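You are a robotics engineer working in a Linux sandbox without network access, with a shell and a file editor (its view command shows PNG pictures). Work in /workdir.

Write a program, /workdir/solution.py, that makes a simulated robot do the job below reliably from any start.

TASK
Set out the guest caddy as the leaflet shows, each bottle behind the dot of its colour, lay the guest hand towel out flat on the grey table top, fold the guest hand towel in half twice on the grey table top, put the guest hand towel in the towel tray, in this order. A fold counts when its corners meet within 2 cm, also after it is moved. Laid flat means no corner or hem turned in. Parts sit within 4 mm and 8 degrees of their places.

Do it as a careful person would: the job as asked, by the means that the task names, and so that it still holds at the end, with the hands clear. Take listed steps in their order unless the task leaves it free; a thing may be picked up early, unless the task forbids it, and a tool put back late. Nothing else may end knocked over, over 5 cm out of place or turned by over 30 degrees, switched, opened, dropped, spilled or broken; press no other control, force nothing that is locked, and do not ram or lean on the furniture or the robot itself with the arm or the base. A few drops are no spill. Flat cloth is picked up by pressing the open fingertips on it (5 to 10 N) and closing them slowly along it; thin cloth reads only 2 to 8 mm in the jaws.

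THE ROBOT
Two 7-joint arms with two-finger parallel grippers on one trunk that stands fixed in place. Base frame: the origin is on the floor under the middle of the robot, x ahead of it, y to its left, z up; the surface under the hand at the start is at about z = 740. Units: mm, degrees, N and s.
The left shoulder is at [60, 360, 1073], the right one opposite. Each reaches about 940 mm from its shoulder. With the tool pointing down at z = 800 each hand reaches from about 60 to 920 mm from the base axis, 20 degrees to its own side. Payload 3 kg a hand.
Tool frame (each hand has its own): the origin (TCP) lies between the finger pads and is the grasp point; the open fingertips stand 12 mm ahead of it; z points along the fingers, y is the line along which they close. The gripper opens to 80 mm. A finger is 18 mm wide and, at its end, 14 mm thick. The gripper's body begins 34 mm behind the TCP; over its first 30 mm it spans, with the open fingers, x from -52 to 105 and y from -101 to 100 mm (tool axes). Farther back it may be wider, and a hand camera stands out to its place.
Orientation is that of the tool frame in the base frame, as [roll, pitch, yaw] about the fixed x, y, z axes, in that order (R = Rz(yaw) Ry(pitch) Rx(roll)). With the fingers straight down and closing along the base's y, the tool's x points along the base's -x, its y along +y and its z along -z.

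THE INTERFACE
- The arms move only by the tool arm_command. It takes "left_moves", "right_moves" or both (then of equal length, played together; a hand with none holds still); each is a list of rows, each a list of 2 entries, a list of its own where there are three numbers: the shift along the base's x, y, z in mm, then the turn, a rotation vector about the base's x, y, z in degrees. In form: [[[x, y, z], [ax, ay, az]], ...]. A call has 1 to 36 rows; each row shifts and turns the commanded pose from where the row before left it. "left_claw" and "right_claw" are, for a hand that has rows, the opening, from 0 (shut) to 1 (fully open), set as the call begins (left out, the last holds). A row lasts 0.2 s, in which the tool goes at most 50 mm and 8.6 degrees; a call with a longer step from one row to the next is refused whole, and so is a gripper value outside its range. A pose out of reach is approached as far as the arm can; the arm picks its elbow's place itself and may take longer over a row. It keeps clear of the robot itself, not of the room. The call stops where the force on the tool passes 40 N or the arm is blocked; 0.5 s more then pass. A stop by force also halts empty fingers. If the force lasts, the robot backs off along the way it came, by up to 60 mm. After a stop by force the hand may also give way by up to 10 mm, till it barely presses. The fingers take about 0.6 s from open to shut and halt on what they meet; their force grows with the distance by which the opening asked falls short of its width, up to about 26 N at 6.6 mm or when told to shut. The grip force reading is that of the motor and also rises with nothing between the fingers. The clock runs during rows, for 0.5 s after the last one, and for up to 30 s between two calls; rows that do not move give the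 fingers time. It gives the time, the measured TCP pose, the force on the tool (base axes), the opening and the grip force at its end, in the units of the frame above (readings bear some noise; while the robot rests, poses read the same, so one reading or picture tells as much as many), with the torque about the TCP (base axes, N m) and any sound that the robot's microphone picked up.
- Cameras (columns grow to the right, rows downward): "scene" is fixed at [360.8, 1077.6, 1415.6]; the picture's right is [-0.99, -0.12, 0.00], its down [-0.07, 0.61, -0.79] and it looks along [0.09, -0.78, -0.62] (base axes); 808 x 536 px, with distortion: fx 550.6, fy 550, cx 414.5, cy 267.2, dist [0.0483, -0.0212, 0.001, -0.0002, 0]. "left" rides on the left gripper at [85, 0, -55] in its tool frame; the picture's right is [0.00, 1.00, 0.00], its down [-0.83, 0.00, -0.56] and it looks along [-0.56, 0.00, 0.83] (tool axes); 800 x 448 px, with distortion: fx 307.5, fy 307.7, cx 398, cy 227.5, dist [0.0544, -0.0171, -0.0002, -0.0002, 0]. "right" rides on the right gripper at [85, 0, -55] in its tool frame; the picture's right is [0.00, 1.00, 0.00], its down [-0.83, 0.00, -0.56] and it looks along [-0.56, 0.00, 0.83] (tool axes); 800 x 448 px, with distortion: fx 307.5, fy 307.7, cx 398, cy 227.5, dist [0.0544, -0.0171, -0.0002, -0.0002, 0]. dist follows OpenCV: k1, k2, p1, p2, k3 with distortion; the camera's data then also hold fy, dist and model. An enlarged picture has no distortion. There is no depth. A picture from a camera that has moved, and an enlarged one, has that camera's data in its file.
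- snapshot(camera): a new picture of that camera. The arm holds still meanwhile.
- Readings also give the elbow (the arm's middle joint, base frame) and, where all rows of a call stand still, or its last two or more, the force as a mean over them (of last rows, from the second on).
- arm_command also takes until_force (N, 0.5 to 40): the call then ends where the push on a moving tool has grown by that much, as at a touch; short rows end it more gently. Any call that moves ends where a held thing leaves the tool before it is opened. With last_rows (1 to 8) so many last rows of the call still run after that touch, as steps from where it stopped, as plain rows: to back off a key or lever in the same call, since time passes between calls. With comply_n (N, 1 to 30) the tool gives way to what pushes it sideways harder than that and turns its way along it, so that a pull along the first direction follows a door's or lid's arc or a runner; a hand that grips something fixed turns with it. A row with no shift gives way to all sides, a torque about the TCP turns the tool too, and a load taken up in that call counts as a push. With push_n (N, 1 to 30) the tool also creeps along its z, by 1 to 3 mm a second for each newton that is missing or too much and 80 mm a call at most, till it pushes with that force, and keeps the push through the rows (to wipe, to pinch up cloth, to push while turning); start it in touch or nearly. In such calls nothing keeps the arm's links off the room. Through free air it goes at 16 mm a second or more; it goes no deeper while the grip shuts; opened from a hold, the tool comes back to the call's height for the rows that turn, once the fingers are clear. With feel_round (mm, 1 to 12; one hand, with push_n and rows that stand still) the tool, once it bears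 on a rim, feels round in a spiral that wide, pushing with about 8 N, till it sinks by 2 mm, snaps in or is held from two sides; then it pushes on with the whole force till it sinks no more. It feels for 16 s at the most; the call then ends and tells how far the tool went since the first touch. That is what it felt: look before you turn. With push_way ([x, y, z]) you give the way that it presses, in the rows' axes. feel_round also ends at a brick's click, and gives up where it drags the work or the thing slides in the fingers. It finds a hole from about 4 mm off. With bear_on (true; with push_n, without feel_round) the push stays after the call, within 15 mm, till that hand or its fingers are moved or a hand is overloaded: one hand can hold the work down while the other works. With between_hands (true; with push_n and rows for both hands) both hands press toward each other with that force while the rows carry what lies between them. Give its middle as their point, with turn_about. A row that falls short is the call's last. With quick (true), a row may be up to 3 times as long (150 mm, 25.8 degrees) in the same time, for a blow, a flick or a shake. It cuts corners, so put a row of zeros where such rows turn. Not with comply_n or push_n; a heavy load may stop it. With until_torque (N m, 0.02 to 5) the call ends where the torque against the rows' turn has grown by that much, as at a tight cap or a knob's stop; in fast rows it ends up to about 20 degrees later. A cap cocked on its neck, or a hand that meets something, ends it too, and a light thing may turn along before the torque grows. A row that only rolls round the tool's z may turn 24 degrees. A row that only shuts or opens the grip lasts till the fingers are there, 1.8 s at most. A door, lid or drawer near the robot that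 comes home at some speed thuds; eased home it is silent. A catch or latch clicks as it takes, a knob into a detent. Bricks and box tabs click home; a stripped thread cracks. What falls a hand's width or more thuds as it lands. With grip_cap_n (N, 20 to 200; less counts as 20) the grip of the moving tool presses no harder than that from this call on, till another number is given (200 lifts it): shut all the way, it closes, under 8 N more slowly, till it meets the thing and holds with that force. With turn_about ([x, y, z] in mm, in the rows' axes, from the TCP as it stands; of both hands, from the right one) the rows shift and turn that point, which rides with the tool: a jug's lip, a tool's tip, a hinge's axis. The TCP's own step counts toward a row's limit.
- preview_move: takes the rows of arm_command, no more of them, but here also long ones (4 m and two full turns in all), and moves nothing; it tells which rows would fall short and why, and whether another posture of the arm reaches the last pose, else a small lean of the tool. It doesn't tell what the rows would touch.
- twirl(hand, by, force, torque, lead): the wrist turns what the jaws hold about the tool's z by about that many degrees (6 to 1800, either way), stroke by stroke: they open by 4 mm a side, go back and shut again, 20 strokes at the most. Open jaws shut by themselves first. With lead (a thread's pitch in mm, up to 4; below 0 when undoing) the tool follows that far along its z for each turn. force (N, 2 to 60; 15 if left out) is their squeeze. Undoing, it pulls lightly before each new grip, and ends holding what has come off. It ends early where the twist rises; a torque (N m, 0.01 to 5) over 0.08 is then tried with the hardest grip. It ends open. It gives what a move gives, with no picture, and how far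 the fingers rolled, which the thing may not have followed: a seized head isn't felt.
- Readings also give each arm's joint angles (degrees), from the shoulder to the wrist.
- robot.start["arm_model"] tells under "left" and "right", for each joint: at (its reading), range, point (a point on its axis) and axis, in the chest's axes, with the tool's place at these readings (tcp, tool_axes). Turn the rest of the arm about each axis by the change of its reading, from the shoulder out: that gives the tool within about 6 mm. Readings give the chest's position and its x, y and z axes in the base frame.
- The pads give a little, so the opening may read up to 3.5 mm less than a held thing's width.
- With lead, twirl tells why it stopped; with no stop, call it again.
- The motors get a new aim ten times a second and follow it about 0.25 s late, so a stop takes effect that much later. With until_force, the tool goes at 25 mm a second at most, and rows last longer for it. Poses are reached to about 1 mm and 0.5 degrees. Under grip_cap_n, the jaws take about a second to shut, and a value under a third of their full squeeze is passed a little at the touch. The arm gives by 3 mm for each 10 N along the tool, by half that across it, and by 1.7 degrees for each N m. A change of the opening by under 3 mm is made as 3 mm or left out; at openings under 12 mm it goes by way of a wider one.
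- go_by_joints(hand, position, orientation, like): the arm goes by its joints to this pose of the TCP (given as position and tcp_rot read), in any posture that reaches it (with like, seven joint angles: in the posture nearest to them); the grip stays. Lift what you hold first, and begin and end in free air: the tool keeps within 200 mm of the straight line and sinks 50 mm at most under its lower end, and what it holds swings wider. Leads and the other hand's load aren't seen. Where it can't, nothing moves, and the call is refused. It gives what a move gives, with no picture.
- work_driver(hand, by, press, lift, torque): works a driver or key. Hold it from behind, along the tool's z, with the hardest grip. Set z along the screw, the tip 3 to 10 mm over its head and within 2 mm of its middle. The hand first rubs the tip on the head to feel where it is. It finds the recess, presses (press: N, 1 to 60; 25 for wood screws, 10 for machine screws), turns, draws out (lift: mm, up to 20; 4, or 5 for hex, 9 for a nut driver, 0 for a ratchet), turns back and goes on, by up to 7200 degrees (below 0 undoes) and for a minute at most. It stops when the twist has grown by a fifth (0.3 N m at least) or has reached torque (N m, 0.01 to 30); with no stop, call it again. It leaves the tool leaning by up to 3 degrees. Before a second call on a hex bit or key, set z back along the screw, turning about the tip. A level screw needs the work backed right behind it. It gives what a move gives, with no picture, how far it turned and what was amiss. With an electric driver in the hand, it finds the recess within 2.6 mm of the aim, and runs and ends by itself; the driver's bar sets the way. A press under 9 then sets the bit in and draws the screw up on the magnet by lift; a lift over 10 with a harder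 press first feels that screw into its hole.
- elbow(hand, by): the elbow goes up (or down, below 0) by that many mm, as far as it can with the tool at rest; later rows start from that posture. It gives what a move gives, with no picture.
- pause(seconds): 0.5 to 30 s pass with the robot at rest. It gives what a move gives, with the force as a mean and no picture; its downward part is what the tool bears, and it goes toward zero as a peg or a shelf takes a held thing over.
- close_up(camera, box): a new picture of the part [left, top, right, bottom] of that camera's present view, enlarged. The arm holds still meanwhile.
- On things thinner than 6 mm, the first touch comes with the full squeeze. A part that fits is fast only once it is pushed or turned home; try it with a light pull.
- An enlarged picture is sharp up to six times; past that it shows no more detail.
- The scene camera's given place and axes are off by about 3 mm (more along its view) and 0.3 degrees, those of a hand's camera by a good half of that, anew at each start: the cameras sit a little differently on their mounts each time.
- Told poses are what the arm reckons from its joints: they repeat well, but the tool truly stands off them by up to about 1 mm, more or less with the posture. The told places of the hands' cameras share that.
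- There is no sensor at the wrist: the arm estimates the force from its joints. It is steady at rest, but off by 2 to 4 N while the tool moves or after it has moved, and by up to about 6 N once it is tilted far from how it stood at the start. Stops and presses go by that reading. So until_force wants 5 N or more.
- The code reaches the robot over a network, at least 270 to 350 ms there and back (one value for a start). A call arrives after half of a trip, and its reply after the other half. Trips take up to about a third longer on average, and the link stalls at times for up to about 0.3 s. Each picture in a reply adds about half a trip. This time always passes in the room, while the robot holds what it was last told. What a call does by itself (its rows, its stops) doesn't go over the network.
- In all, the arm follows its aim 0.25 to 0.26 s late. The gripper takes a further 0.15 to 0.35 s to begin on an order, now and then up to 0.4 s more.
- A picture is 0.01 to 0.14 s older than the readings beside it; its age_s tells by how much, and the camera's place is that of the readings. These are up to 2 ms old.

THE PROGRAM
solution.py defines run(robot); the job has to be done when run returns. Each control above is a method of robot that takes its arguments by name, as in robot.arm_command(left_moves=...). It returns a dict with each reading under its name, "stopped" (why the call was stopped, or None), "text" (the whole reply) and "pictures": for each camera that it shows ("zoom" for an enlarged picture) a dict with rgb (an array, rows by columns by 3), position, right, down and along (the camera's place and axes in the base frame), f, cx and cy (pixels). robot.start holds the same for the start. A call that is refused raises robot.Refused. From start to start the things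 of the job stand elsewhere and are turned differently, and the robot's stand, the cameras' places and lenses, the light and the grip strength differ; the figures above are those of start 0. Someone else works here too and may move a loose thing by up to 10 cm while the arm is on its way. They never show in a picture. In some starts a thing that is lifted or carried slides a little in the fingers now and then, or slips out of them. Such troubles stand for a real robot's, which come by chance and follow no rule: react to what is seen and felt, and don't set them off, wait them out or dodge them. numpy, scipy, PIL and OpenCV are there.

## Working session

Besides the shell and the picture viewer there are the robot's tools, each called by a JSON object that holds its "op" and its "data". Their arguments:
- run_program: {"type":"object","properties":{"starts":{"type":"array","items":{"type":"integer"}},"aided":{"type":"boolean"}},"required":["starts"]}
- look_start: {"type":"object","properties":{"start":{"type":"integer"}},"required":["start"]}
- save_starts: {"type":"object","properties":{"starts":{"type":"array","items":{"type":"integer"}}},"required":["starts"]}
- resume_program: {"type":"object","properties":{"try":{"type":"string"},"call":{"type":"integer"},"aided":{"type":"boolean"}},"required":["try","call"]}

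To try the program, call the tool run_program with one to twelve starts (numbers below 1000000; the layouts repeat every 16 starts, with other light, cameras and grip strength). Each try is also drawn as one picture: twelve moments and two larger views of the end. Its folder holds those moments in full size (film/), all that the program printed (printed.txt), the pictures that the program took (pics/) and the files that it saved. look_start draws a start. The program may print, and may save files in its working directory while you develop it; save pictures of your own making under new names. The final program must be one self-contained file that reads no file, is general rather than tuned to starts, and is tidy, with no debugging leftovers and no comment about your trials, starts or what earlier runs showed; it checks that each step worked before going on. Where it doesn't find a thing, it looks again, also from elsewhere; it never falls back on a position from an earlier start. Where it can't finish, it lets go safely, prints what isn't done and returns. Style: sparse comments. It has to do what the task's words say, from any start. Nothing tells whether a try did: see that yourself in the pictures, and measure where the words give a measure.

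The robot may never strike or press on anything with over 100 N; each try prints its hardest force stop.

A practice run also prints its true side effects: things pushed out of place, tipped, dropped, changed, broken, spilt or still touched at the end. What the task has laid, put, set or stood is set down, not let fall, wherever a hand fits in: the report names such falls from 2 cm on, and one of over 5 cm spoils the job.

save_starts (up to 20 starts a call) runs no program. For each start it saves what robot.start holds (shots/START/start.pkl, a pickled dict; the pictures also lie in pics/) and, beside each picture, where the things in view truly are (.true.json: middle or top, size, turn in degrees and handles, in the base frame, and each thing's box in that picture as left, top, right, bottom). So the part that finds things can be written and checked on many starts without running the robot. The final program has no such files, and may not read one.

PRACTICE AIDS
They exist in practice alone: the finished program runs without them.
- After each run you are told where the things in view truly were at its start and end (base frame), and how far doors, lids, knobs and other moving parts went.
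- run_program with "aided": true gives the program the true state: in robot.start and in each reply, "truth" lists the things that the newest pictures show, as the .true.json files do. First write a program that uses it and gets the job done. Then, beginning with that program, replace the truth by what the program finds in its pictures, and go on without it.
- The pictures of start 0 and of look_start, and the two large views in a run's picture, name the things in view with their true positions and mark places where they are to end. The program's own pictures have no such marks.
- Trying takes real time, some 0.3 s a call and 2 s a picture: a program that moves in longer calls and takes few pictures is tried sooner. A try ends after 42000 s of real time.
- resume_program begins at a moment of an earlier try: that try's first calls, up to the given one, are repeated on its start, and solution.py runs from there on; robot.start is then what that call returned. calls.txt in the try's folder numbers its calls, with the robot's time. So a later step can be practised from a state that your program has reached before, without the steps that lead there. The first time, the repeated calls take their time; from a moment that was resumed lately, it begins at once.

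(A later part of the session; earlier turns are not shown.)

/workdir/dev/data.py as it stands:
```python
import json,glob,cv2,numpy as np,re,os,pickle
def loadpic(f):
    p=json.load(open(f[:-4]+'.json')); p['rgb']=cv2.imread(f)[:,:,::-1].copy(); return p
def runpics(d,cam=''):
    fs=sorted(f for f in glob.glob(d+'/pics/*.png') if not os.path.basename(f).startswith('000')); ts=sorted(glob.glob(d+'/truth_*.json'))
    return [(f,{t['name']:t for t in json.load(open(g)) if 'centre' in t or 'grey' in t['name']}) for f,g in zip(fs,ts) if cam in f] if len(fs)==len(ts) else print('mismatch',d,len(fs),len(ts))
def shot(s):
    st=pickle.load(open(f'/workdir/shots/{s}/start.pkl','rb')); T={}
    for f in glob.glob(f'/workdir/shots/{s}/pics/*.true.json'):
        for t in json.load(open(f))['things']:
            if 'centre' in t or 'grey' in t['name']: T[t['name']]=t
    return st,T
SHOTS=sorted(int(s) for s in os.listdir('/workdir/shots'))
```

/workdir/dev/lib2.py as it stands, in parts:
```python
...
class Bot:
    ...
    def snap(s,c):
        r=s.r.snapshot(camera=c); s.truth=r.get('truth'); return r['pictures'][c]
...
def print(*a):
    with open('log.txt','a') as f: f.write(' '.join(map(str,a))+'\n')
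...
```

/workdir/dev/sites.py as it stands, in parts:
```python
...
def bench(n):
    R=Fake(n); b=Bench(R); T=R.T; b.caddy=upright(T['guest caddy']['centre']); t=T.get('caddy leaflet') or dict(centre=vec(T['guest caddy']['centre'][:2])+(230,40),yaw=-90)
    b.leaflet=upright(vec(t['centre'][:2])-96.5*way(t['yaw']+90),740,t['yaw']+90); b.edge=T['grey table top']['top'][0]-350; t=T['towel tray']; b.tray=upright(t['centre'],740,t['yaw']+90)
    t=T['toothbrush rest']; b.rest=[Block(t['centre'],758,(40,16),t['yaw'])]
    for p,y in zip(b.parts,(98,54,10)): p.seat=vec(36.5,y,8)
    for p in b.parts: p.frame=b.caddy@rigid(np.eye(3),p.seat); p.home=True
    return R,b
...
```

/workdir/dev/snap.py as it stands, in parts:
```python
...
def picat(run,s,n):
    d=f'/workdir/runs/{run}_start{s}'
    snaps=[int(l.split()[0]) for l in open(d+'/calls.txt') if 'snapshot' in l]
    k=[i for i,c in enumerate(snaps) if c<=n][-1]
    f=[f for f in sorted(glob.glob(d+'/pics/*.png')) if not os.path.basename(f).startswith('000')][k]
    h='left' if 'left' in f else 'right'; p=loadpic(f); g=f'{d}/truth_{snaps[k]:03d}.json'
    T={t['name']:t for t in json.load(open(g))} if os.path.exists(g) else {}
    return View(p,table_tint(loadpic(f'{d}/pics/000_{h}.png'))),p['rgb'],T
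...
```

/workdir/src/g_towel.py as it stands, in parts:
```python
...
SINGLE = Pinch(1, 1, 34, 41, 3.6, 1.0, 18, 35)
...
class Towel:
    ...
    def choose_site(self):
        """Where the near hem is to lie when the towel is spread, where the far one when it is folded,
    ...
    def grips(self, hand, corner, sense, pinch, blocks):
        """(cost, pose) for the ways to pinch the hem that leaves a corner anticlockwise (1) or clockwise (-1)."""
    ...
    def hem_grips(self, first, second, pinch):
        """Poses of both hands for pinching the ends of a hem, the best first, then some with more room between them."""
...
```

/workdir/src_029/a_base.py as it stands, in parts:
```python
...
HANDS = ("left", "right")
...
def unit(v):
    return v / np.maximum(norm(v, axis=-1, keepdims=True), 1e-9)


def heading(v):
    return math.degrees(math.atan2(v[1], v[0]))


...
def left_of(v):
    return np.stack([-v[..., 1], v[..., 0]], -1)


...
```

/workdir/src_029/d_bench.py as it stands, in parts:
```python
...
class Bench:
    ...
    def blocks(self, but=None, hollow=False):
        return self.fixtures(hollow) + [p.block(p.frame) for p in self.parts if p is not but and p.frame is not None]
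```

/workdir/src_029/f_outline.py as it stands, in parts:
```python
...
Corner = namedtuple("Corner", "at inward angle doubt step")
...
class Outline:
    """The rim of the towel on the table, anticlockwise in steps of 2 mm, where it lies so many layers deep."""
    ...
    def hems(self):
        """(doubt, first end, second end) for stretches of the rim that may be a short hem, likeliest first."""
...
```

```bash
cd /workdir; X="gauge\|sight" W=150 dev/lt.sh 030 126 | head -24; cat dev/sites.py; cat dev/snap.py; cat src/d_bench.py
```

```text
== 126
7 10.7 choose_site  [368.7 211. ] [568.7 211. ] 1 edge 237 cpu3
11 26.6 look a0.30 [185,180,194,229] [448,145,743|541,188,743|555,268,743|309,320,748] 0.3 806
 hems 23:4.6 -2:6.2 23:6.8 3-:6.9
 STOP 15 36.1  19 (left hand): the force on the tool changed by as much as was asked
17 42.3 pleat -> True [7.5] [411,226,769,0,0,0] 
21 50.6 drag -> True 
23 53 look a0.35 [191,217,213,243] [559,65,743|651,108,743|590,273,743|381,219,751] 0.34 804
 hems 3-:6.2 3-:6.8 --:6.9 23:7
35 80.5 pinch -> False L1/1 d34 gap[0,4.8] [([10.7,8.6],9),([7.2,4.9],4)] pitch[24,24] at[580,224|396,217] 
39 91.2 look a0.34 [192,221,204,235] [542,58,743|640,101,743|577,267,743|379,209,743] 0.33 800
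 hems 3-:6.7 --:6.9 3-:7.1 --:7.9
48 112.1 pinch -> True L1/1 d38 gap[3.9,7.2] [([7.7,5.3],3),([6.5,3.7],14)] pitch[24,-6] at[395,209|487,34] 
 lay short
 STOP 51 118.9  5 (right hand): the force on the tool changed by as much as was asked
51 118.9 draw_taut 110.00 -> 110.00 
60 145.1 look a0.34 False [410,45,767|478,98,743|509,335,743|330,287,745] 0.34 806
 hems 30:3.2 30:6.2 3-:6.3 --:6.9
 STOP 64 155.5  20 (left hand): the force on the tool changed by as much as was asked
66 161.5 pleat -> True [12.3] [433,185,762,0,0,-1] 
70 169.8 drag -> True 
72 172.4 look a0.34 [152,265,184,282] [479,33,764|577,56,743|627,301,743|497,289,743] 0.33 805
 hems 30:4.4 --:6.3 30:6.6 30:6.7
81 194.6 pinch -> True L1/1 d34 gap[4.8,2.4] [([6,3.7],2),([10.9,7.8],23)] pitch[12,-6] at[511,276|483,50] 
__name__='x'; exec(open('/workdir/dev/fake.py').read())
import time
def bench(n):
    R=Fake(n); b=Bench(R); T=R.T; b.caddy=upright(T['guest caddy']['centre']); t=T.get('caddy leaflet') or dict(centre=vec(T['guest caddy']['centre'][:2])+(230,40),yaw=-90)
    b.leaflet=upright(vec(t['centre'][:2])-96.5*way(t['yaw']+90),740,t['yaw']+90); b.edge=T['grey table top']['top'][0]-350; t=T['towel tray']; b.tray=upright(t['centre'],740,t['yaw']+90)
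    t=T['toothbrush rest']; b.rest=[Block(t['centre'],758,(40,16),t['yaw'])]
    for p,y in zip(b.parts,(98,54,10)): p.seat=vec(36.5,y,8)
    for p in b.parts: p.frame=b.caddy@rigid(np.eye(3),p.seat); p.home=True
    return R,b
if sys.argv[0].endswith('sites.py'):
  for n in range(16):
    R,b=bench(n); T=Towel(b); t0=time.time(); T.choose_site(); bl=b.blocks()
    rim=lattice((0,LENGTH),(-WIDTH/2,WIDTH/2),step=8); clear=min(x.beside(rim+T.near).min() for x in bl)
    s1=T.first_strokes(level_quad(T.near,411),T.far,bl)[0]; s2=T.second_strokes(level_quad(T.far-(207,0),207),T.sideways,bl)[0]
    print(n,'edge',b.edge,T.near,T.far,'clear',round(clear),'| f1',round(s1.cost,0),s1.pitches and list(s1.pitches.values()),'| f2',round(s2.cost,0),s2.pitches and list(s2.pitches.values()),'far',max(HANDS,key=lambda h:s2.starts[h][0]),'dir',np.sign(s2.targets['left']-s2.starts['left'])[1],round(time.time()-t0,1))
import sys; sys.path.insert(0,'/workdir/dev')
from data import *
for f in sorted(glob.glob('/workdir/src/*.py')): exec(compile(open(f).read(),f,'exec'))
np.set_printoptions(suppress=True,precision=0,linewidth=200)
def I(x): return np.int32(np.round(x)).tolist()
def picat(run,s,n):
    d=f'/workdir/runs/{run}_start{s}'
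    snaps=[int(l.split()[0]) for l in open(d+'/calls.txt') if 'snapshot' in l]
    k=[i for i,c in enumerate(snaps) if c<=n][-1]
    f=[f for f in sorted(glob.glob(d+'/pics/*.png')) if not os.path.basename(f).startswith('000')][k]
    h='left' if 'left' in f else 'right'; p=loadpic(f); g=f'{d}/truth_{snaps[k]:03d}.json'
    T={t['name']:t for t in json.load(open(g))} if os.path.exists(g) else {}
    return View(p,table_tint(loadpic(f'{d}/pics/000_{h}.png'))),p['rgb'],T
def sheet(ims,cols,out='/workdir/dev/a.png'):
    ims=list(ims); ims+=[ims[0]*0]*(-len(ims)%cols)
    cv2.imwrite(out,np.vstack([np.hstack(ims[i:i+cols]) for i in range(0,len(ims),cols)])[:,:,::-1])
def patch(v,rgb,xyz,r,size,marks=(),text=''):
    c=v.pixels(vec(xyz)); k=size/2/r; M=np.float32([[k,0,size/2-k*c[0]],[0,k,size/2-k*c[1]]]); im=cv2.warpAffine(rgb,M,(size,size),flags=cv2.INTER_CUBIC)
    for m,col in zip(marks,[(255,0,0),(255,255,0),(0,255,0),(0,255,255),(255,255,255),(0,0,0)]): cv2.circle(im,tuple(I(M@vec(v.pixels(vec(m)),1))),3,col,-1)
    cv2.putText(im,text,(3,14),0,.45,(255,0,0),1); return im
# ---------------------------------------------------------------- the table

PARKED = {hand: vec(330, 680 * SIDE[hand], 1080, 10 * SIDE[hand], 0, 0) for hand in HANDS}
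UPRIGHT_ARM = [-50, -10, 0, 135, 0, 55, -40]


def yaws(limit, step):
    return [turn(z=angle) for angle in range(-limit, limit + 1, step)]


class Bench:
    """What is known of the table and of the things on it."""

    def __init__(self, robot):
        self.arms = Arms(robot)
        self.eyes = Eyes(self.arms)
        self.parts = make_parts()
        self.caddy = self.leaflet = self.tray = self.edge = None
        self.rest = []
        self.cloth = np.zeros((0, 2))

    def headroom(self):
        """The height at which an empty hand passes over all parts."""
        return max([TABLE + 92] + [part.block(part.frame).top for part in self.parts if part.frame is not None]) + 60

    def park(self, hand):
        pose = self.arms.pose(hand)
        if norm((pose - PARKED[hand])[:3]) > 30:
            aside = eased({hand: moved(pose, (0, 150 * SIDE[hand]))})[hand]
            if norm((pose - self.arms.pose(OTHER[hand]))[:2]) < 240 and not crowding(aside, 80, self.blocks()):
                self.arms.move(hand, aside)
            if self.arms.travel(hand, PARKED[hand], 980, gap=80) and abs(self.arms.now[hand + "_joint angles"][2]) > 18:
                self.arms.by_joints(hand, PARKED[hand], like=UPRIGHT_ARM)

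    def look_at(self, xy, distance=450, hand=None):
        hand = hand or HANDS[int(xy[1] < 60)]
        poses = [looking(vec(xy, TABLE), distance, yaw, slant)
                 for slant in (4, 16, 30, -8, -20) for yaw in (0, azimuth(hand, xy))]
        self.park(OTHER[hand])
        self.arms.travel(hand, min(poses, key=lambda pose: strain(hand, pose)), 980, gap=80)
        return self.eyes.look(hand)

    def bodies(self, but=None):
        return [body for part in self.parts if part is not but and part.frame is not None for body in part.bodies()]

    def spot_caddy(self, view, hidden=()):
        view, best = view.without(self.bodies() + list(hidden)), (0, 0, None)
        if self.caddy is not None:
            frame, score = fit(CADDY, self.caddy, [view], on_table(7, 2.5))
            best = score, 1, frame
        if best[0] < 0.5:
            spots = lattice((250, 850), (-900, 300), step=8)
            found = search(CADDY, [view], spots, TABLE, yaws(40, 5), on_table(10, 4), least=0.15)
            best = max([best] + found, key=lambda f: f[0])
        if best[0] < 0.42:
            return False
        for part in self.parts:
            if part.home:
                part.frame = best[2] @ np.linalg.inv(self.caddy) @ part.frame
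        self.caddy = best[2]
        return True

    def spot_leaflet(self, views):
        spots = self.caddy[:2, 3] + lattice((80, 260), (-240, 240), step=7)
        found = search(LEAFLET, views, spots, TABLE, yaws(16, 2), on_table(10, 2), least=0.15)
        if found and found[0][0] > 0.3:
            self.leaflet = found[0][2]

    def spot_edge(self, view):
        y = view.eye[1]
        found = search(TABLE_EDGE, [view], lattice((120, self.caddy[0, 3] - 70), (y, y), step=4), TABLE, [np.eye(3)],
                       [slide((1, 0, 0), 6), pivot((0, 0, 1), 2)], least=0.4, tries=1)
        if found and found[0][0] > 0.4 and view.covers(carry(found[0][2], level((-25, -25), (-200, 200), 0, 100))):
            self.edge = found[0][2][0, 3]
        return self.edge is not None

    def spot_tray(self, views):
        if self.tray is not None:
            frame, score = fit(TRAY, self.tray, views, on_table(7, 3))
            if score > 0.36 and sum(TRAY.matches(view, frame) for view in views) > 0.35:
                self.tray = frame
                return True
        spots = lattice((250, 850), (-150, 900), step=14)
        for score, _, frame in search(TRAY, views, spots, TABLE, yaws(90, 10), on_table(14, 6), 0.5, tries=5)[:1]:
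            if score > 0.25 and (self.tray is None or max(TRAY.edges(view, frame)[3] for view in views) > 0.9):
                self.tray = frame
                return True
        return False

    def find_tray(self):
        places = [] if self.tray is None else [self.tray[:2, 3]] * 2
        for place in places[:1] + [vec(560, y) for y in (400, 650, 150)] + places[1:]:
            if self.spot_tray([self.look_at(place, 480)]) and norm(self.tray[:2, 3] - place) < 200:
                return
        raise GiveUp("the towel tray isn't found")

    def spot_cloth(self, view):
        mask = cv2.morphologyEx(np.uint8(view.mask("purple")) & view.open, cv2.MORPH_OPEN, np.ones((15, 15)))
        points = view.onto(np.argwhere(mask[::4, ::4])[:, ::-1] * 4, TABLE + 12) if mask.any() else np.zeros((0, 2))
        self.cloth = np.unique((points / 20).round(), axis=0) * 20

    def get_bearings(self):
        views = itertools.chain(self.eyes.first.values(), (self.look_at(vec(520, y)) for y in (-300, -600, 0, 300)))
        if not any(self.spot_caddy(view) for view in views):
            raise GiveUp("the caddy isn't found")
        views = (self.look_at(self.caddy[:2, 3] - (back, -150)) for back in (220, 320, 420))
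        if not any(self.spot_edge(view) for view in itertools.chain(self.eyes.first.values(), views)):
            raise GiveUp("the table's edge isn't found")
        views = [*self.eyes.first.values(), self.look_at(self.caddy[:2, 3] - (100, 0))]
        self.spot_caddy(views[-1])
        self.spot_leaflet(views)
        self.spot_tray([self.eyes.first["left"], self.eyes.look("left")])
        return views[-1]

    def fixtures(self, hollow):
        """Blocks for the things that are to stay where they are; of a hollow tray, for its walls."""
        yaw = heading(self.caddy[:, 0])
        blocks = [Block(carry(self.caddy, (x, y, 0)), TABLE + top, half, yaw) for x, y, top, half in (
            (0, 0, CADDY_FLOOR, (67, 125)), (32, 0, CADDY_PLATE, (35, 125)), (*DISH_SEAT, 14, (30, 47)))]
        front = self.caddy @ upright((95, 0), 0) if self.leaflet is None else self.leaflet
        blocks += [Block(carry(front, (97 + 12 * k, 0, 0)), TABLE + min(265, 24 * (k + 1) / LEAFLET_LEAN),
                         (97 - 12 * k, 340 if self.leaflet is None else 210), heading(front[:, 0])) for k in range(6)]
        if self.tray is not None:
            pieces = ([(141 * side, 0, (0, 106), 3) for side in (1, -1)] + [(0, 106 * side, (141, 0), 3) for side in (1, -1)]
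                      if hollow else [(0, 0, (131, 96), 14)])
            blocks += [Block(carry(self.tray, (x, y, 0)), TABLE + 35, half, heading(self.tray[:, 0]), radius)
                       for x, y, half, radius in pieces]
        return blocks + self.rest

    def blocks(self, but=None, hollow=False):
        return self.fixtures(hollow) + [p.block(p.frame) for p in self.parts if p is not but and p.frame is not None]
```

```bash
cd /workdir/dev; cat > hems0.py <<'E'
exec(open('/workdir/dev/sites.py').read())
def I(x): return np.int32(np.round(x)).tolist()
def ends(a,b):
    u=unit(b-a); n=left_of(u); return Corner(a,unit(u+n),90.,0.,0),Corner(b,unit(n-u),90.,0.,0)
for n in range(16):
    R,b=bench(n); T=Towel(b); T.choose_site(); C=np.array(R.T['guest hand towel']['own_corners'],float)[:,:2]
    a,c=C[2],C[3]
    if (C.mean(0)-a)@left_of(c-a)<0: a,c=c,a
    e=ends(a,c); t0=time.time(); g=T.hem_grips(*e,SINGLE); dt=time.time()-t0; bl=b.blocks()
    one=[[I(min([x[0] for x in T.grips(h,k,s,SINGLE,bl)]+[999])) for h in HANDS] for k,s in zip(e,(1,-1))]
    far=[d for d in range(200,420,20) if T.hem_grips(*ends(T.near+(d,-148),T.near+(d,148)),SINGLE)]
    side=[[y for y in (100,130,160,190) if T.hem_grips(*ends(*[T.near+(x,s*y) for x in (310,20)[::s]]),SINGLE)] for s in (1,-1)]
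    print(n,'hem',I(a),I(c),'grips',len(g),one,'near',I(T.near),'far',far[:1]+far[-1:],'side',side,round(dt,2))
E
timeout 550 python hems0.py
```

```text
0 hem [553, 345] [307, 329] grips 2 [[5, 999], [7, 4]] near [364, 286] far [200, 320] side [[], [100, 130, 160, 190]] 0.07
1 hem [714, 187] [489, 79] grips 2 [[0, 27], [0, 0]] near [424, 14] far [200, 360] side [[100, 130, 160, 190], [100, 130, 160]] 0.11
2 hem [595, 107] [361, 25] grips 4 [[0, 1], [0, 0]] near [374, -10] far [200, 380] side [[100, 130, 160, 190], [100, 130]] 0.23
3 hem [583, 159] [339, 221] grips 5 [[5, 2], [2, 4]] near [404, 218] far [200, 280] side [[100], [100, 130, 160]] 0.22
4 hem [673, -50] [507, 121] grips 2 [[11, 0], [0, 8]] near [424, 46] far [200, 360] side [[100, 130, 160, 190], [100, 130, 160, 190]] 0.16
5 hem [655, -57] [412, -122] grips 2 [[6, 10], [1, 0]] near [400, -226] far [200, 280] side [[100, 130, 160], [100]] 0.1
6 hem [660, 98] [413, 118] grips 3 [[1, 4], [0, 0]] near [416, 22] far [200, 360] side [[100, 130, 160, 190], [100, 130, 160]] 0.14
7 hem [643, 267] [400, 240] grips 2 [[3, 999], [0, 0]] near [358, 58] far [200, 320] side [[100, 130, 160, 190], [100]] 0.12
8 hem [606, 247] [369, 194] grips 0 [[999, 999], [0, 0]] near [350, 16] far [200, 300] side [[100, 130, 160, 190], [100, 130, 160]] 0.04
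9 hem [619, 90] [368, 39] grips 5 [[0, 0], [0, 0]] near [366, 38] far [200, 340] side [[100, 130, 160, 190], [100, 130, 160, 190]] 0.16
10 hem [666, 76] [423, 66] grips 3 [[0, 2], [0, 0]] near [424, -2] far [200, 340] side [[100, 130, 160, 190], [100, 130]] 0.14
11 hem [682, 71] [441, 39] grips 3 [[0, 4], [0, 0]] near [382, -44] far [200, 400] side [[100, 130, 160], [100, 130]] 0.14
12 hem [591, 258] [350, 191] grips 3 [[0, 11], [0, 0]] near [364, 178] far [200, 300] side [[100, 130, 160], [100, 130, 160]] 0.13
13 hem [526, 203] [281, 246] grips 0 [[4, 0], [999, 999]] near [216, 34] far [200, 320] side [[100, 130, 160, 190], []] 0.04
14 hem [555, 268] [309, 320] grips 3 [[7, 27], [17, 7]] near [370, 236] far [200, 300] side [[100], [100, 130, 160]] 0.13
15 hem [640, 127] [397, 107] grips 3 [[0, 4], [0, 0]] near [366, 40] far [200, 340] side [[100, 130, 160, 190], [100, 130]] 0.21
```

```bash
cd /workdir; cat src/a_base.py
```

```text
"""Sets out the guest caddy, then lays out, folds and puts away the guest hand towel.

A pose is [x, y, z, yaw, lean x, lean y]: the tool points down, is turned by yaw (at 0 its camera
is on the robot's side), and its fingers then lean toward (lean x, lean y) by that many degrees.
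"""
import copy
import itertools
import math
from collections import namedtuple

import cv2
import numpy as np
from scipy.spatial import cKDTree
from scipy.spatial.transform import Rotation

TABLE = 740.0
HANDS = ("left", "right")
SIDE = {"left": 1, "right": -1}
OTHER = {"left": "right", "right": "left"}
SHOULDER = {"left": np.array([60.0, 360, 1073]), "right": np.array([60.0, -360, 1073])}
CAMERA_AT = np.array([85.0, 0, -55])
FINGERTIP = 12.0
DOWNWARD = np.diag([-1.0, 1, -1])
STILL = [[0, 0, 0], [0, 0, 0]]
norm = np.linalg.norm


class GiveUp(Exception):
    """A step can't be finished."""


# ---------------------------------------------------------------- geometry

def vec(*parts):
    return np.hstack(parts).astype(float)


def unit(v):
    return v / np.maximum(norm(v, axis=-1, keepdims=True), 1e-9)


def heading(v):
    return math.degrees(math.atan2(v[1], v[0]))


def way(angle):
    angle = np.radians(angle)
    return np.stack([np.cos(angle), np.sin(angle)], -1)


def left_of(v):
    return np.stack([-v[..., 1], v[..., 0]], -1)


def wrap(angle, middle=0.0, span=360.0):
    return (angle - middle + span / 2) % span - span / 2 + middle


def turn(x=0.0, y=0.0, z=0.0):
    return cv2.Rodrigues(np.radians(vec(x, y, z)))[0]


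def rigid(rotation, origin):
    frame = np.eye(4)
    frame[:3, :3], frame[:3, 3] = rotation, origin
    return frame


def upright(xy, z=TABLE, yaw=0.0):
    return rigid(turn(z=yaw), vec(xy[:2], z))


def stands(frame):
    return frame[2, 2] > 0.7


def carry(frame, points):
    return np.asarray(points) @ frame[:3, :3].T + frame[:3, 3]


def at_height(xy, z):
    xy = np.asarray(xy, float)
    return np.concatenate([xy, np.full(xy.shape[:-1] + (1,), float(z))], -1)


def axes(pose):
    return turn(pose[5], -pose[4]) @ turn(z=pose[3]) @ DOWNWARD


def frame_of(pose):
    return rigid(axes(pose), pose[:3])


def azimuth(hand, xy):
    return heading(xy[:2] - SHOULDER[hand][:2])


def easy_yaw(hand, xy, yaw, span=360.0):
    """The equivalent yaw nearest to the middle of the last joint's range."""
    return wrap(yaw, azimuth(hand, xy) - 45 * SIDE[hand], span)


def pose_of(hand, frame):
    z = frame[:3, 2]
    lean = unit(z[:2]) * math.degrees(math.atan2(norm(z[:2]), -z[2]))
    yaw = heading((turn(lean[1], -lean[0]).T @ frame[:3, :3] @ DOWNWARD)[:, 0])
    return vec(frame[:3, 3], easy_yaw(hand, frame[:3, 3], yaw), lean)


def moved(pose, xy=(0, 0), z=0.0):
    return pose + vec(xy, z, 0, 0, 0)


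def tips_at(xy, z, yaw=0.0, lean=(0, 0)):
    pose = vec(xy, z, yaw, lean)
    pose[:3] -= FINGERTIP * axes(pose)[:, 2]
    return pose


def stretch(hand, pose):
    """Distance from the shoulder to the wrist."""
    z = axes(pose)[:, 2]
    d = SHOULDER[hand] - (pose[:3] - 207 * z)
    along = d @ z
    return math.hypot(along, math.sqrt(max(d @ d - along ** 2, 0)) - 88)


def strain(hand, pose):
    """0 for an easy pose, more toward the arm's limits, infinite beyond them."""
    length = stretch(hand, pose)
    twist = abs(pose[3] - azimuth(hand, pose) + 45 * SIDE[hand])
    if not 222 < length < 686 or twist > 155:
        return math.inf
    return 0.5 * max(0, 270 - length, length - 640) + 0.3 * max(0, twist - 110)


# ---------------------------------------------------------------- obstacles

class Block:
    """An upright prism on the table: a rectangle, grown by a radius."""

    def __init__(self, middle, top, half=(0, 0), yaw=0.0, radius=0.0):
        self.middle, self.top, self.half, self.radius = vec(middle[:2]), top, vec(half), radius
        self.axes = turn(z=yaw)[:2, :2]

    def beside(self, xy):
        q = np.abs((xy - self.middle) @ self.axes) - self.half
        return norm(np.maximum(q, 0), axis=-1) + np.minimum(q.max(-1), 0) - self.radius

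    def distance(self, points, far=40.0):
        points = points[points[:, 2] < self.top + far]
        if not len(points):
            return far
        side, above = self.beside(points[:, :2]), points[:, 2] - self.top
        outside = np.hypot(np.maximum(side, 0), np.maximum(above, 0))
        return (outside + np.minimum(np.maximum(side, above), 0)).min()


class Heap(Block):
    """Discs round these spots."""

    def __init__(self, spots, top, radius):
        super().__init__((0, 0), top, radius=radius)
        self.spots = cKDTree(spots)

    def beside(self, xy):
        return self.spots.query(xy)[0] - self.radius


def lattice(*spans, step=14.0):
    lines = [np.linspace(a, b, math.ceil(abs(b - a) / step) + 1) for a, b in spans]
    return np.stack(np.meshgrid(*lines, indexing="ij"), -1).reshape(-1, len(spans))


PALM = np.vstack([
    lattice((-20, 20), (-101, 101), (-34, -34)),
    lattice((-24, 24), (-101, 101), (-60, -60), step=24),
    lattice((-32, 32), (-101, 101), (-95, -95), step=32),
    lattice((-52, -28), (-35, 35), (-85, -45), step=24),
    lattice((45, 106), (-21, 21), (-80, -40), step=21),
    *[at_height(r * way(np.arange(0, 360, 30)), z) for r, z in ((50, -105), (55, -150), (62, -200), (62, -250))],
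])


def fingers(gap):
    one = np.vstack([lattice((-9, 9), (gap / 2, gap / 2 + thick), (z, z), step=9)
                     for z, thick in ((12, 14), (-5, 15), (-18, 21), (-30, 26))])
    return np.vstack([one, one * (1, -1, 1)])


def crowding(pose, gap, blocks, gripped=(), room=12.0):
    """0 where the hand has room, more as it nears things, infinite where it would touch."""
    frame = frame_of(pose)
    palm, tips = carry(frame, PALM), carry(frame, fingers(gap))
    if palm[:, 2].min() < TABLE + 4 or tips[:, 2].min() < TABLE + 0.5:
        return math.inf
    whole = np.vstack([palm, tips])
    gaps = np.array([b.distance(whole) for b in blocks] + [b.distance(palm) + 6 for b in gripped] + [room])
    return math.inf if gaps.min() < 0.5 else float(np.sum(np.maximum(room - gaps, 0) ** 2) * 40 / room ** 2)


# ---------------------------------------------------------------- arms

class Arms:
    def __init__(self, robot):
        self.robot, self.now = robot, robot.start

    def frame(self, hand):
        rotation = Rotation.from_euler("xyz", self.now[hand + "_tcp_rot"], degrees=True)
        return rigid(rotation.as_matrix(), self.now[hand + "_position"])

    def pose(self, hand):
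        return pose_of(hand, self.frame(hand))

    def gap(self, hand):
        return self.now[hand + "_finger_gap"]

    def rows(self, paths, step, swing):
        """Rows that take each hand through its list of poses, all hands in time."""
        paths = {hand: [self.pose(hand), *path] for hand, path in paths.items()}
        rows = {hand: [] for hand in paths}
        for legs in zip(*[zip(path, path[1:]) for path in paths.values()]):
            count = max(math.ceil(max(norm((b - a)[:3]) / step, (abs(b[3] - a[3]) + norm((b - a)[4:])) / swing, 1))
                        for a, b in legs)
            for hand, (a, b) in zip(paths, legs):
                poses = np.linspace(a, b, count + 1)
                for p, q in zip(poses, poses[1:]):
                    spin = Rotation.from_matrix(axes(q) @ axes(p).T).as_rotvec(degrees=True)
                    rows[hand].append([(q - p)[:3].tolist(), spin.tolist()])
        return rows

    def command(self, rows, gap=None, **options):
        for hand, moves in rows.items():
            options[hand + "_moves"] = moves
            if gap is not None:
                options[hand + "_claw"] = min(gap, 80) / 80
        self.now = self.robot.arm_command(**options)
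        return not self.now["stopped"]

    def hold(self, hands, rows=1, gap=None, **options):
        return self.command({hand: [STILL] * rows for hand in hands}, gap, **options)

    def follow(self, paths, step=48.0, gap=None, **options):
        """True if the hands went all the way."""
        rows = self.rows(paths, step, 8.4)
        for i in range(0, max(map(len, rows.values())), 36):
            if not self.command({hand: moves[i:i + 36] for hand, moves in rows.items()}, gap, **options):
                return False
        if self.lag(paths) > 2.5 and not options:
            self.hold(paths)
        return self.lag(paths) < 8

    def lag(self, paths):
        return max(norm((self.pose(hand) - path[-1])[:3]) for hand, path in paths.items())

    def move(self, hand, *poses, **options):
        return self.follow({hand: poses}, **options)

    def settle(self, hand, pose):
        for _ in range(3):
            error = self.pose(hand) - pose
            if norm(error[:3]) < 0.4 and norm(error[3:]) < 0.4:
                break
            self.move(hand, pose, pose)

    def route(self, hand, start, goal, height):
        """Up, round the shoulder at no less than that height, and down."""
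        first, last = start.copy(), goal.copy()
        first[2], last[2] = max(start[2], height), max(goal[2], height)
        shoulder = SHOULDER[hand][:2]
        path = []
        for share in np.linspace(0, 1, math.ceil(norm((last - first)[:2]) / 140) + 1)[1:]:
            pose = first + share * (last - first)
            radius = np.interp(share, (0, 1), [norm(p[:2] - shoulder) for p in (first, last)])
            angle = np.interp(share, (0, 1), [azimuth(hand, p) for p in (first, last)])
            pose[:2] = shoulder + radius * way(angle)
            path.append(pose)
        return [first] * bool(first[2] > start[2] + 1) + path + [goal] * bool(last[2] > goal[2] or not path)

    def travel(self, hand, goal, height=890.0, **options):
        if self.move(hand, *self.route(hand, self.pose(hand), goal, height), **options):
            return True
        return not self.now["stopped"] and min(self.pose(hand)[2], goal[2]) >= height and self.by_joints(hand, goal)

    def by_joints(self, hand, goal, **options):
        turns = Rotation.from_matrix(axes(goal)).as_euler("xyz", degrees=True)
        try:
            self.now = self.robot.go_by_joints(hand=hand, position=goal[:3].tolist(), orientation=turns.tolist(), **options)
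        except self.robot.Refused:
            return False
        return self.lag({hand: [goal]}) < 8

    def routes(self, goals, height):
        paths = {hand: self.route(hand, self.pose(hand), goal, height) for hand, goal in goals.items()}
        return {hand: path + path[-1:] * (max(map(len, paths.values())) - len(path)) for hand, path in paths.items()}

    def can_follow(self, paths):
        rows = self.rows(paths, 400, 60)
        try:
            reply = self.robot.preview_move(**{hand + "_moves": moves for hand, moves in rows.items()})
        except self.robot.Refused:
            return False
        return "every row is in reach" in reply["text"]
```

```bash
cd /workdir; sed -n 8,16p runs/030_start126/calls.txt | cut -c1-260; echo; sed -n 8,18p runs/030_start112/calls.txt | cut -c1-200; cat dev/dbg.py; cat > dev/h1.py <<'E'
exec(open('/workdir/dev/sites.py').read())
import snap
for s,n in ((126,11),(112,11),(123,95),(115,184),(124,176)):
    v,rgb,TT=snap.picat('030',s,n); o=snap.Outline(v); R,b=bench(s%16); T=Towel(b); bl=b.blocks()
    print(s,snap.I(np.array(TT['guest hand towel']['own_corners'])[:,:2]))
    for d,a,c in o.hems()[:3]:
        g=T.hem_grips(a,c,SINGLE)
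        print('  ',round(d,1),[(snap.I(k.at),round(k.angle),round(heading(k.inward))) for k in (a,c)],[[snap.I(min([x[0] for x in T.grips(h,k,s_,SINGLE,bl)]+[999])) for h in HANDS] for k,s_ in zip((a,c),(1,-1))],[[snap.I(p[h]) for h in HANDS] for p in g[:2]])
E
cd dev; python h1.py
```

```text
8 20.8 s arm_command
9 23.0 s go_by_joints
10 26.6 s arm_command
11 26.9 s snapshot
12 27.6 s preview_move
13 30.1 s arm_command
14 31.5 s arm_command
15 36.1 s arm_command
16 37.6 s arm_command

8 24.1 s arm_command
9 26.2 s go_by_joints
10 29.4 s arm_command
11 29.7 s snapshot
12 30.4 s preview_move
13 32.7 s arm_command
14 34.1 s arm_command
15 38.8 s arm_command
16 40.4 s arm_command
17 44.5 s arm_command
18 47.5 s arm_command
import time
np.set_printoptions(suppress=True,precision=1,linewidth=200)
def log(*a):
    with open('log.txt','a') as f: f.write(' '.join(map(str,a))+'\n')
class Spy:
    def __init__(s,r): s._r=r; s.start=r.start; s.Refused=r.Refused; s.truth={}; s.n=0; s.t=0; s.note(r.start)
    def note(s,r):
        for t in r.get('truth') or []:
            if 'centre' in t or t['name']=='grey table top': s.truth[t['name']]=t
        s.seen=[t['name'] for t in r.get('truth') or []]
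    def __getattr__(s,n):
        f=getattr(s._r,n)
        def g(**k):
            try: r=f(**k)
            except s.Refused as e:
                log('  REFUSED',n,e); raise
            s.n+=1; s.t=r.get('t',s.t)
            if 'pictures' in r and r['pictures']:
                s.note(r)
                if r.get('truth'):
                    import json; json.dump(r['truth'],open(f'truth_{s.n:03d}.json','w'))
            if n=='preview_move':
                if 'every row is' not in r['text']: log('  PREVIEW',s.n,r['text'][:260])
            elif r.get('stopped'): log('  STOP',s.n,s.t,r['stopped'][:160])
            for a in r:
                if 'out of reach' in a: log('  SHORT',s.n,s.t,a,r[a])
            return r
        return g

def guarded(f):
    def run(robot):
        global SPY
        SPY=Spy(robot)
        try: f(SPY)
        except Exception:
            import traceback; log('CRASH',traceback.format_exc()[-900:])
    return run
126 [[448, 145], [541, 188], [555, 268], [309, 320]]
   4.7 [([552, 267], 86, 179), ([304, 320], 87, -19)] [[999, 999], [7, 2]] []
   6.3 [([379, 111], 93, 56), ([552, 267], 86, 179)] [[0, 0], [0, 11]] [[[532, 266, 758, -138, -20, -14], [395, 127, 755, 10, 0, 3]], [[532, 266, 758, -138, -20, -14], [392, 127, 757, 10, 11, 5]]]
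   6.8 [([542, 269], 180, -169), ([304, 320], 87, -19)] [[13, 24], [7, 2]] [[[526, 285, 755, 101, -3, 0], [323, 314, 758, 24, 23, 7]], [[329, 316, 756, 24, -4, -5], [527, 280, 758, 101, -7, 23]]]
112 [[486, 194], [562, 259], [553, 345], [307, 329]]
   4.7 [([555, 345], 84, -162), ([308, 329], 89, -5)] [[999, 999], [7, 4]] []
   6.6 [([308, 329], 89, -5), ([436, 140], 85, 73)] [[7, 999], [999, 0]] [[[331, 322, 756, -50, -2, 6], [441, 160, 758, 115, -8, 23]]]
   6.6 [([546, 335], 180, 169), ([308, 329], 89, -5)] [[4, 999], [7, 4]] [[[536, 357, 756, 79, -4, -5], [328, 328, 757, 39, 16, 9]], [[537, 360, 758, 79, -7, -23], [328, 328, 757, 39, 16, 9]]]
123 [[636, 106], [627, -191], [384, -180], [396, 112]]
   2.3 [([627, -193], 86, 133), ([636, 106], 91, -136)] [[999, 0], [0, 999]] [[[623, 88, 755, -90, -3, 0], [614, -173, 755, 90, -3, 0]], [[623, 90, 756, -90, -3, -6], [614, -174, 756, 90, -3, 6]]]
   4.3 [([392, 116], 86, -48), ([382, -191], 90, 43)] [[0, 999], [999, 0]] [[[405, 95, 755, -91, 3, 0], [395, -174, 755, 88, 3, 0]], [[405, 95, 755, -91, 3, 0], [395, -176, 757, 88, 3, 12]]]
   5.4 [([636, 106], 91, -136), ([392, 116], 86, -48)] [[0, 3], [0, 0]] [[[618, 94, 755, -181, 0, -3], [406, 101, 758, -5, 24, -5]], [[406, 101, 758, -5, 24, -5], [618, 94, 755, 179, 0, -3]]]
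115 [[717, 43], [419, 34], [422, 422], [689, 445]]
   3.2 [([421, 33], 97, 44), ([719, 42], 88, 141)] [[0, 0], [999, 999]] []
   4.3 [([424, 443], 91, -56), ([421, 33], 97, 44)] [[999, 999], [999, 0]] []
   5.0 [([704, 454], 62, -123), ([424, 443], 91, -56)] [[2, 999], [999, 999]] []
124 [[673, 1], [385, 0], [412, 404], [645, 375]]
   3.4 [([379, -1], 87, 45), ([671, 1], 86, 134)] [[0, 0], [11, 11]] []
   6.0 [([379, -1], 87, 45), ([656, 4], 180, 98)] [[0, 0], [0, 0]] [[[636, 14, 755, -172, 0, 3], [396, 13, 757, 2, 12, 3]], [[396, 13, 757, 2, 12, 3], [636, 14, 755, 188, 0, 3]]]
   6.0 [([392, 276], 180, 2), ([379, -1], 87, 45)] [[0, 999], [999, 0]] [[[405, 258, 755, -88, 3, 0], [392, 18, 756, 89, 3, 6]], [[405, 258, 755, -88, 3, 0], [392, 15, 757, 89, 3, 18]]]
```

```bash
cd /workdir; grep -E -B3 "pinch.*L2/1" runs/030_start*/log.txt | grep -E "pinch|look a" | sed 's/runs.030_start//; s/.log.txt//; s/, /,/g; s/\.0\b//g; s/\],\[/|/g' | cut -c1-175; echo; grep -E "pinch.*L4/1" runs/030_start*/log.txt | sed 's/runs.030_start//; s/.log.txt//; s/, /,/g; s/\.0\b//g' | cut -c1-150
```

```text
112-194 437.7 look a0.51 [209,309,212,297] [[450,140,762|444,432,762|591,436,746|600,141,746]] 0.51 772
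112:203 460 pinch -> True  L2/1 d48 gap[5.9,8.6] [([11.2,10.2],11),([12.5,11.8],11)] pitch[0,6] at[[403,409|410,155]] 
112-209 477.7 look a0.50 [200,310,209,291] [[478,141,763|474,431,764|615,435,746|623,146,745]] 0.5 772
112:218 500 pinch -> True  L2/1 d48 gap[6,9.6] [([11.3,10.3],8),([12.2,11.5],10)] pitch[0,6] at[[435,410|437,156]] 
112-235 546.3 pinch -> False  L1/1 d34 gap[4.1,0] [([9.4,6.1],26),([10.5,7.4],23)] pitch[0,0] at[[461,423|456,149]] 
112-238 556.9 look a0.49 [198,304,204,288] [[526,143,763|534,429,764|674,423,746|659,138,745]] 0.5 768
112:248 578.6 pinch -> True  L2/1 d48 gap[12.7,5.2] [([11.3,10.5],9),([12.9,12],12)] pitch[0,6] at[[496,411|478,164]] 
113-53 126.8 look a0.53 [216,307,213,305] [[616,-72,743|616,220,743|618,232,751|626,-52,763]] 0.52 763
113:62 147.1 pinch -> True  L2/1 d48 gap[4.6,3.3] [([8,7.8],2),([8.7,8.4],2)] pitch[0,6] at[[614,-42|602,210]] 
113-100 241.1 look a0.53 [217,307,212,305] [[609,-76,743|620,216,743|619,230,750|625,-57,759]] 0.52 759
113:109 261 pinch -> True  L2/1 d48 gap[4.6,3.3] [([8.1,7.7],4),([9,8.7],2)] pitch[0,6] at[[611,-44|602,208]] 
113-148 350.4 look a0.53 [221,305,213,304] [[608,-77,743|625,216,743|624,230,751|630,-58,758]] 0.52 759
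113:157 371.1 pinch -> True  L2/1 d48 gap[4.6,3.6] [([8.6,8],4),([9.2,9.2],3)] pitch[0,6] at[[613,-43|607,208]] 
113-196 467.8 look a0.52 [197,310,213,303] [[602,-78,743|623,216,743|621,230,752|600,-62,761]] 0.52 766
113:205 487.3 pinch -> True  L2/1 d48 gap[4.6,4.6] [([9.9,9.5],6),([9.1,9.1],3)] pitch[0,6] at[[589,-47|604,208]] 
118-200 479 look a0.52 [206,314,206,305] [[618,-109,746|609,175,758|617,161,745|602,-130,743]] 0.52 761
118:209 499.4 pinch -> True  L2/1 d48 gap[8.4,4.2] [([8.6,8.2],2),([8,7.4],2)] pitch[0,0] at[[595,-101|596,157]] 
118-214 512.2 look a0.51 [203,311,207,303] [[610,-112,743|610,174,760|610,160,745|597,-131,743]] 0.52 761
118:223 531.8 pinch -> True  L2/1 d48 gap[11.2,4.5] [([8.6,8],4),([8.3,7.9],3)] pitch[0,0] at[[589,-102|595,153]] 
119-56 135.3 look a0.50 [196,300,206,305] [[540,-39,743|573,253,743|522,270,770|492,-16,755]] 0.5 772
119:65 156.3 pinch -> True  L2/1 d48 gap[14.1,6] [([9.4,9.2],5),([10.4,9.7],5)] pitch[0,6] at[[519,-10|546,234]] 
119-70 171.1 look a0.49 [191,304,203,301] [[530,-39,743|566,252,743|516,270,765|481,-19,766]] 0.49 766
119:79 192.4 pinch -> True  L2/1 d48 gap[4.8,6.6] [([9.5,8.9],7),([9.7,9.4],6)] pitch[0,6] at[[511,-10|539,238]] 
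119-95 234.2 pinch -> False  L1/1 d34 gap[3,0] [([8.5,6.1],15),([8,5.4],15)] pitch[0,0] at[[508,-20|539,241]] 
119-99 246.7 look a0.49 [193,297,203,303] [[525,-33,757|548,254,743|488,271,758|487,-21,770]] 0.5 770
119:110 272.1 pinch -> False  L2/1 d48 gap[6.3,0] [([8.6,8.2],5),([10.4,9.7],5)] pitch[0,6] at[[511,-9|522,233]] 
121-212 506.2 look a0.52 [223,293,207,306] [[565,192,743|556,-103,750|590,-73,743|562,201,755]] 0.52 765
121:221 526.8 pinch -> True  L2/1 d48 gap[4.6,6.4] [([8.5,7.9],3),([8.8,8.3],2)] pitch[0,6] at[[567,-55|546,182]] 
121-226 540.4 look a0.51 [219,300,202,305] [[559,192,745|548,-100,749|590,-69,743|552,204,756]] 0.51 764
121:235 562.5 pinch -> True  L2/1 d48 gap[4.6,12.7] [([9,8.4],2),([8.2,8],2)] pitch[0,6] at[[565,-51|538,193]] 
123-173 485.7 look a0.52 [203,314,209,305] [[580,152,750|586,-135,746|575,-156,743|582,137,743]] 0.53 762
123:182 506.2 pinch -> True  L2/1 d48 gap[13.7,6.7] [([8.7,8.3],5),([8.3,8.1],4)] pitch[0,0] at[[565,-130|562,128]] 
123-187 519.4 look a0.51 [199,318,204,303] [[561,155,752|580,-135,745|572,-158,743|575,137,743]] 0.52 762
123:196 538.8 pinch -> True  L2/1 d48 gap[8.4,6.4] [([8.9,8.7],4),([8.3,7.9],2)] pitch[0,0] at[[558,-131|554,130]] 

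112:106 243.1 pinch -> True  L4/1 d44 gap[3.2] [([17.6,17.2],0)] pitch[0] at[[564,389]] 
112:147 320.7 pinch -> True  L4/1 d44 gap[3.2] [([23,22.6],0)] pitch[0] at[[581,623]] 
112:167 358.6 pinch -> True  L4/1 d44 gap[3.2] [([22.8,22.4],1)] pitch[0] at[[582,625]] 
114:130 317.2 pinch -> True  L4/1 d44 gap[6.6] [([16.9,16.3],3)] pitch[0] at[[561,211]] 
114:146 343.5 pinch -> True  L4/1 d44 gap[8.4] [([17.1,16.5],3)] pitch[0] at[[562,217]] 
114:187 419.5 pinch -> True  L4/1 d44 gap[9] [([23.6,23.2],2)] pitch[0] at[[652,410]] 
114:203 448.5 pinch -> True  L4/1 d44 gap[9] [([22.8,22.4],2)] pitch[0] at[[651,405]] 
114:223 484.8 pinch -> True  L4/1 d44 gap[4.8] [([27,26.6],8)] pitch[0] at[[663,366]] 
115:94 214.4 pinch -> True  L4/1 d44 gap[3.1] [([17.1,16.3],1)] pitch[0] at[[576,313]] 
115:139 299.4 pinch -> True  L4/1 d44 gap[5.3] [([22.8,22.4],1)] pitch[0] at[[572,545]] 
118:124 280.6 pinch -> True  L4/1 d44 gap[5.2] [([22.9,22.1],1)] pitch[0] at[[713,404]] 
119:259 617.1 pinch -> True  L4/1 d44 gap[4.8] [([22.8,22.4],2)] pitch[0] at[[697,469]] 
121:90 209.9 pinch -> True  L4/1 d44 gap[3.2] [([16.9,16.3],0)] pitch[0] at[[524,170]] 
121:135 301.7 pinch -> True  L4/1 d44 gap[4.4] [([22,21.4],2)] pitch[0] at[[699,431]] 
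122:90 198.8 pinch -> True  L4/1 d44 gap[5.1] [([17.5,16.9],2)] pitch[0] at[[598,180]] 
122:131 281.2 pinch -> True  L4/1 d44 gap[12.6] [([22.2,21.8],1)] pitch[0] at[[783,431]] 
122:147 314.7 pinch -> True  L4/1 d44 gap[12.2] [([24,23.9],2)] pitch[8] at[[787,423]] 
122:179 384.3 pinch -> True  L4/1 d44 gap[3.1] [([24.6,24.2],5)] pitch[0] at[[655,273]] 
124:129 291 pinch -> True  L4/1 d44 gap[3.8] [([22.5,22.3],4)] pitch[0] at[[662,524]] 
```

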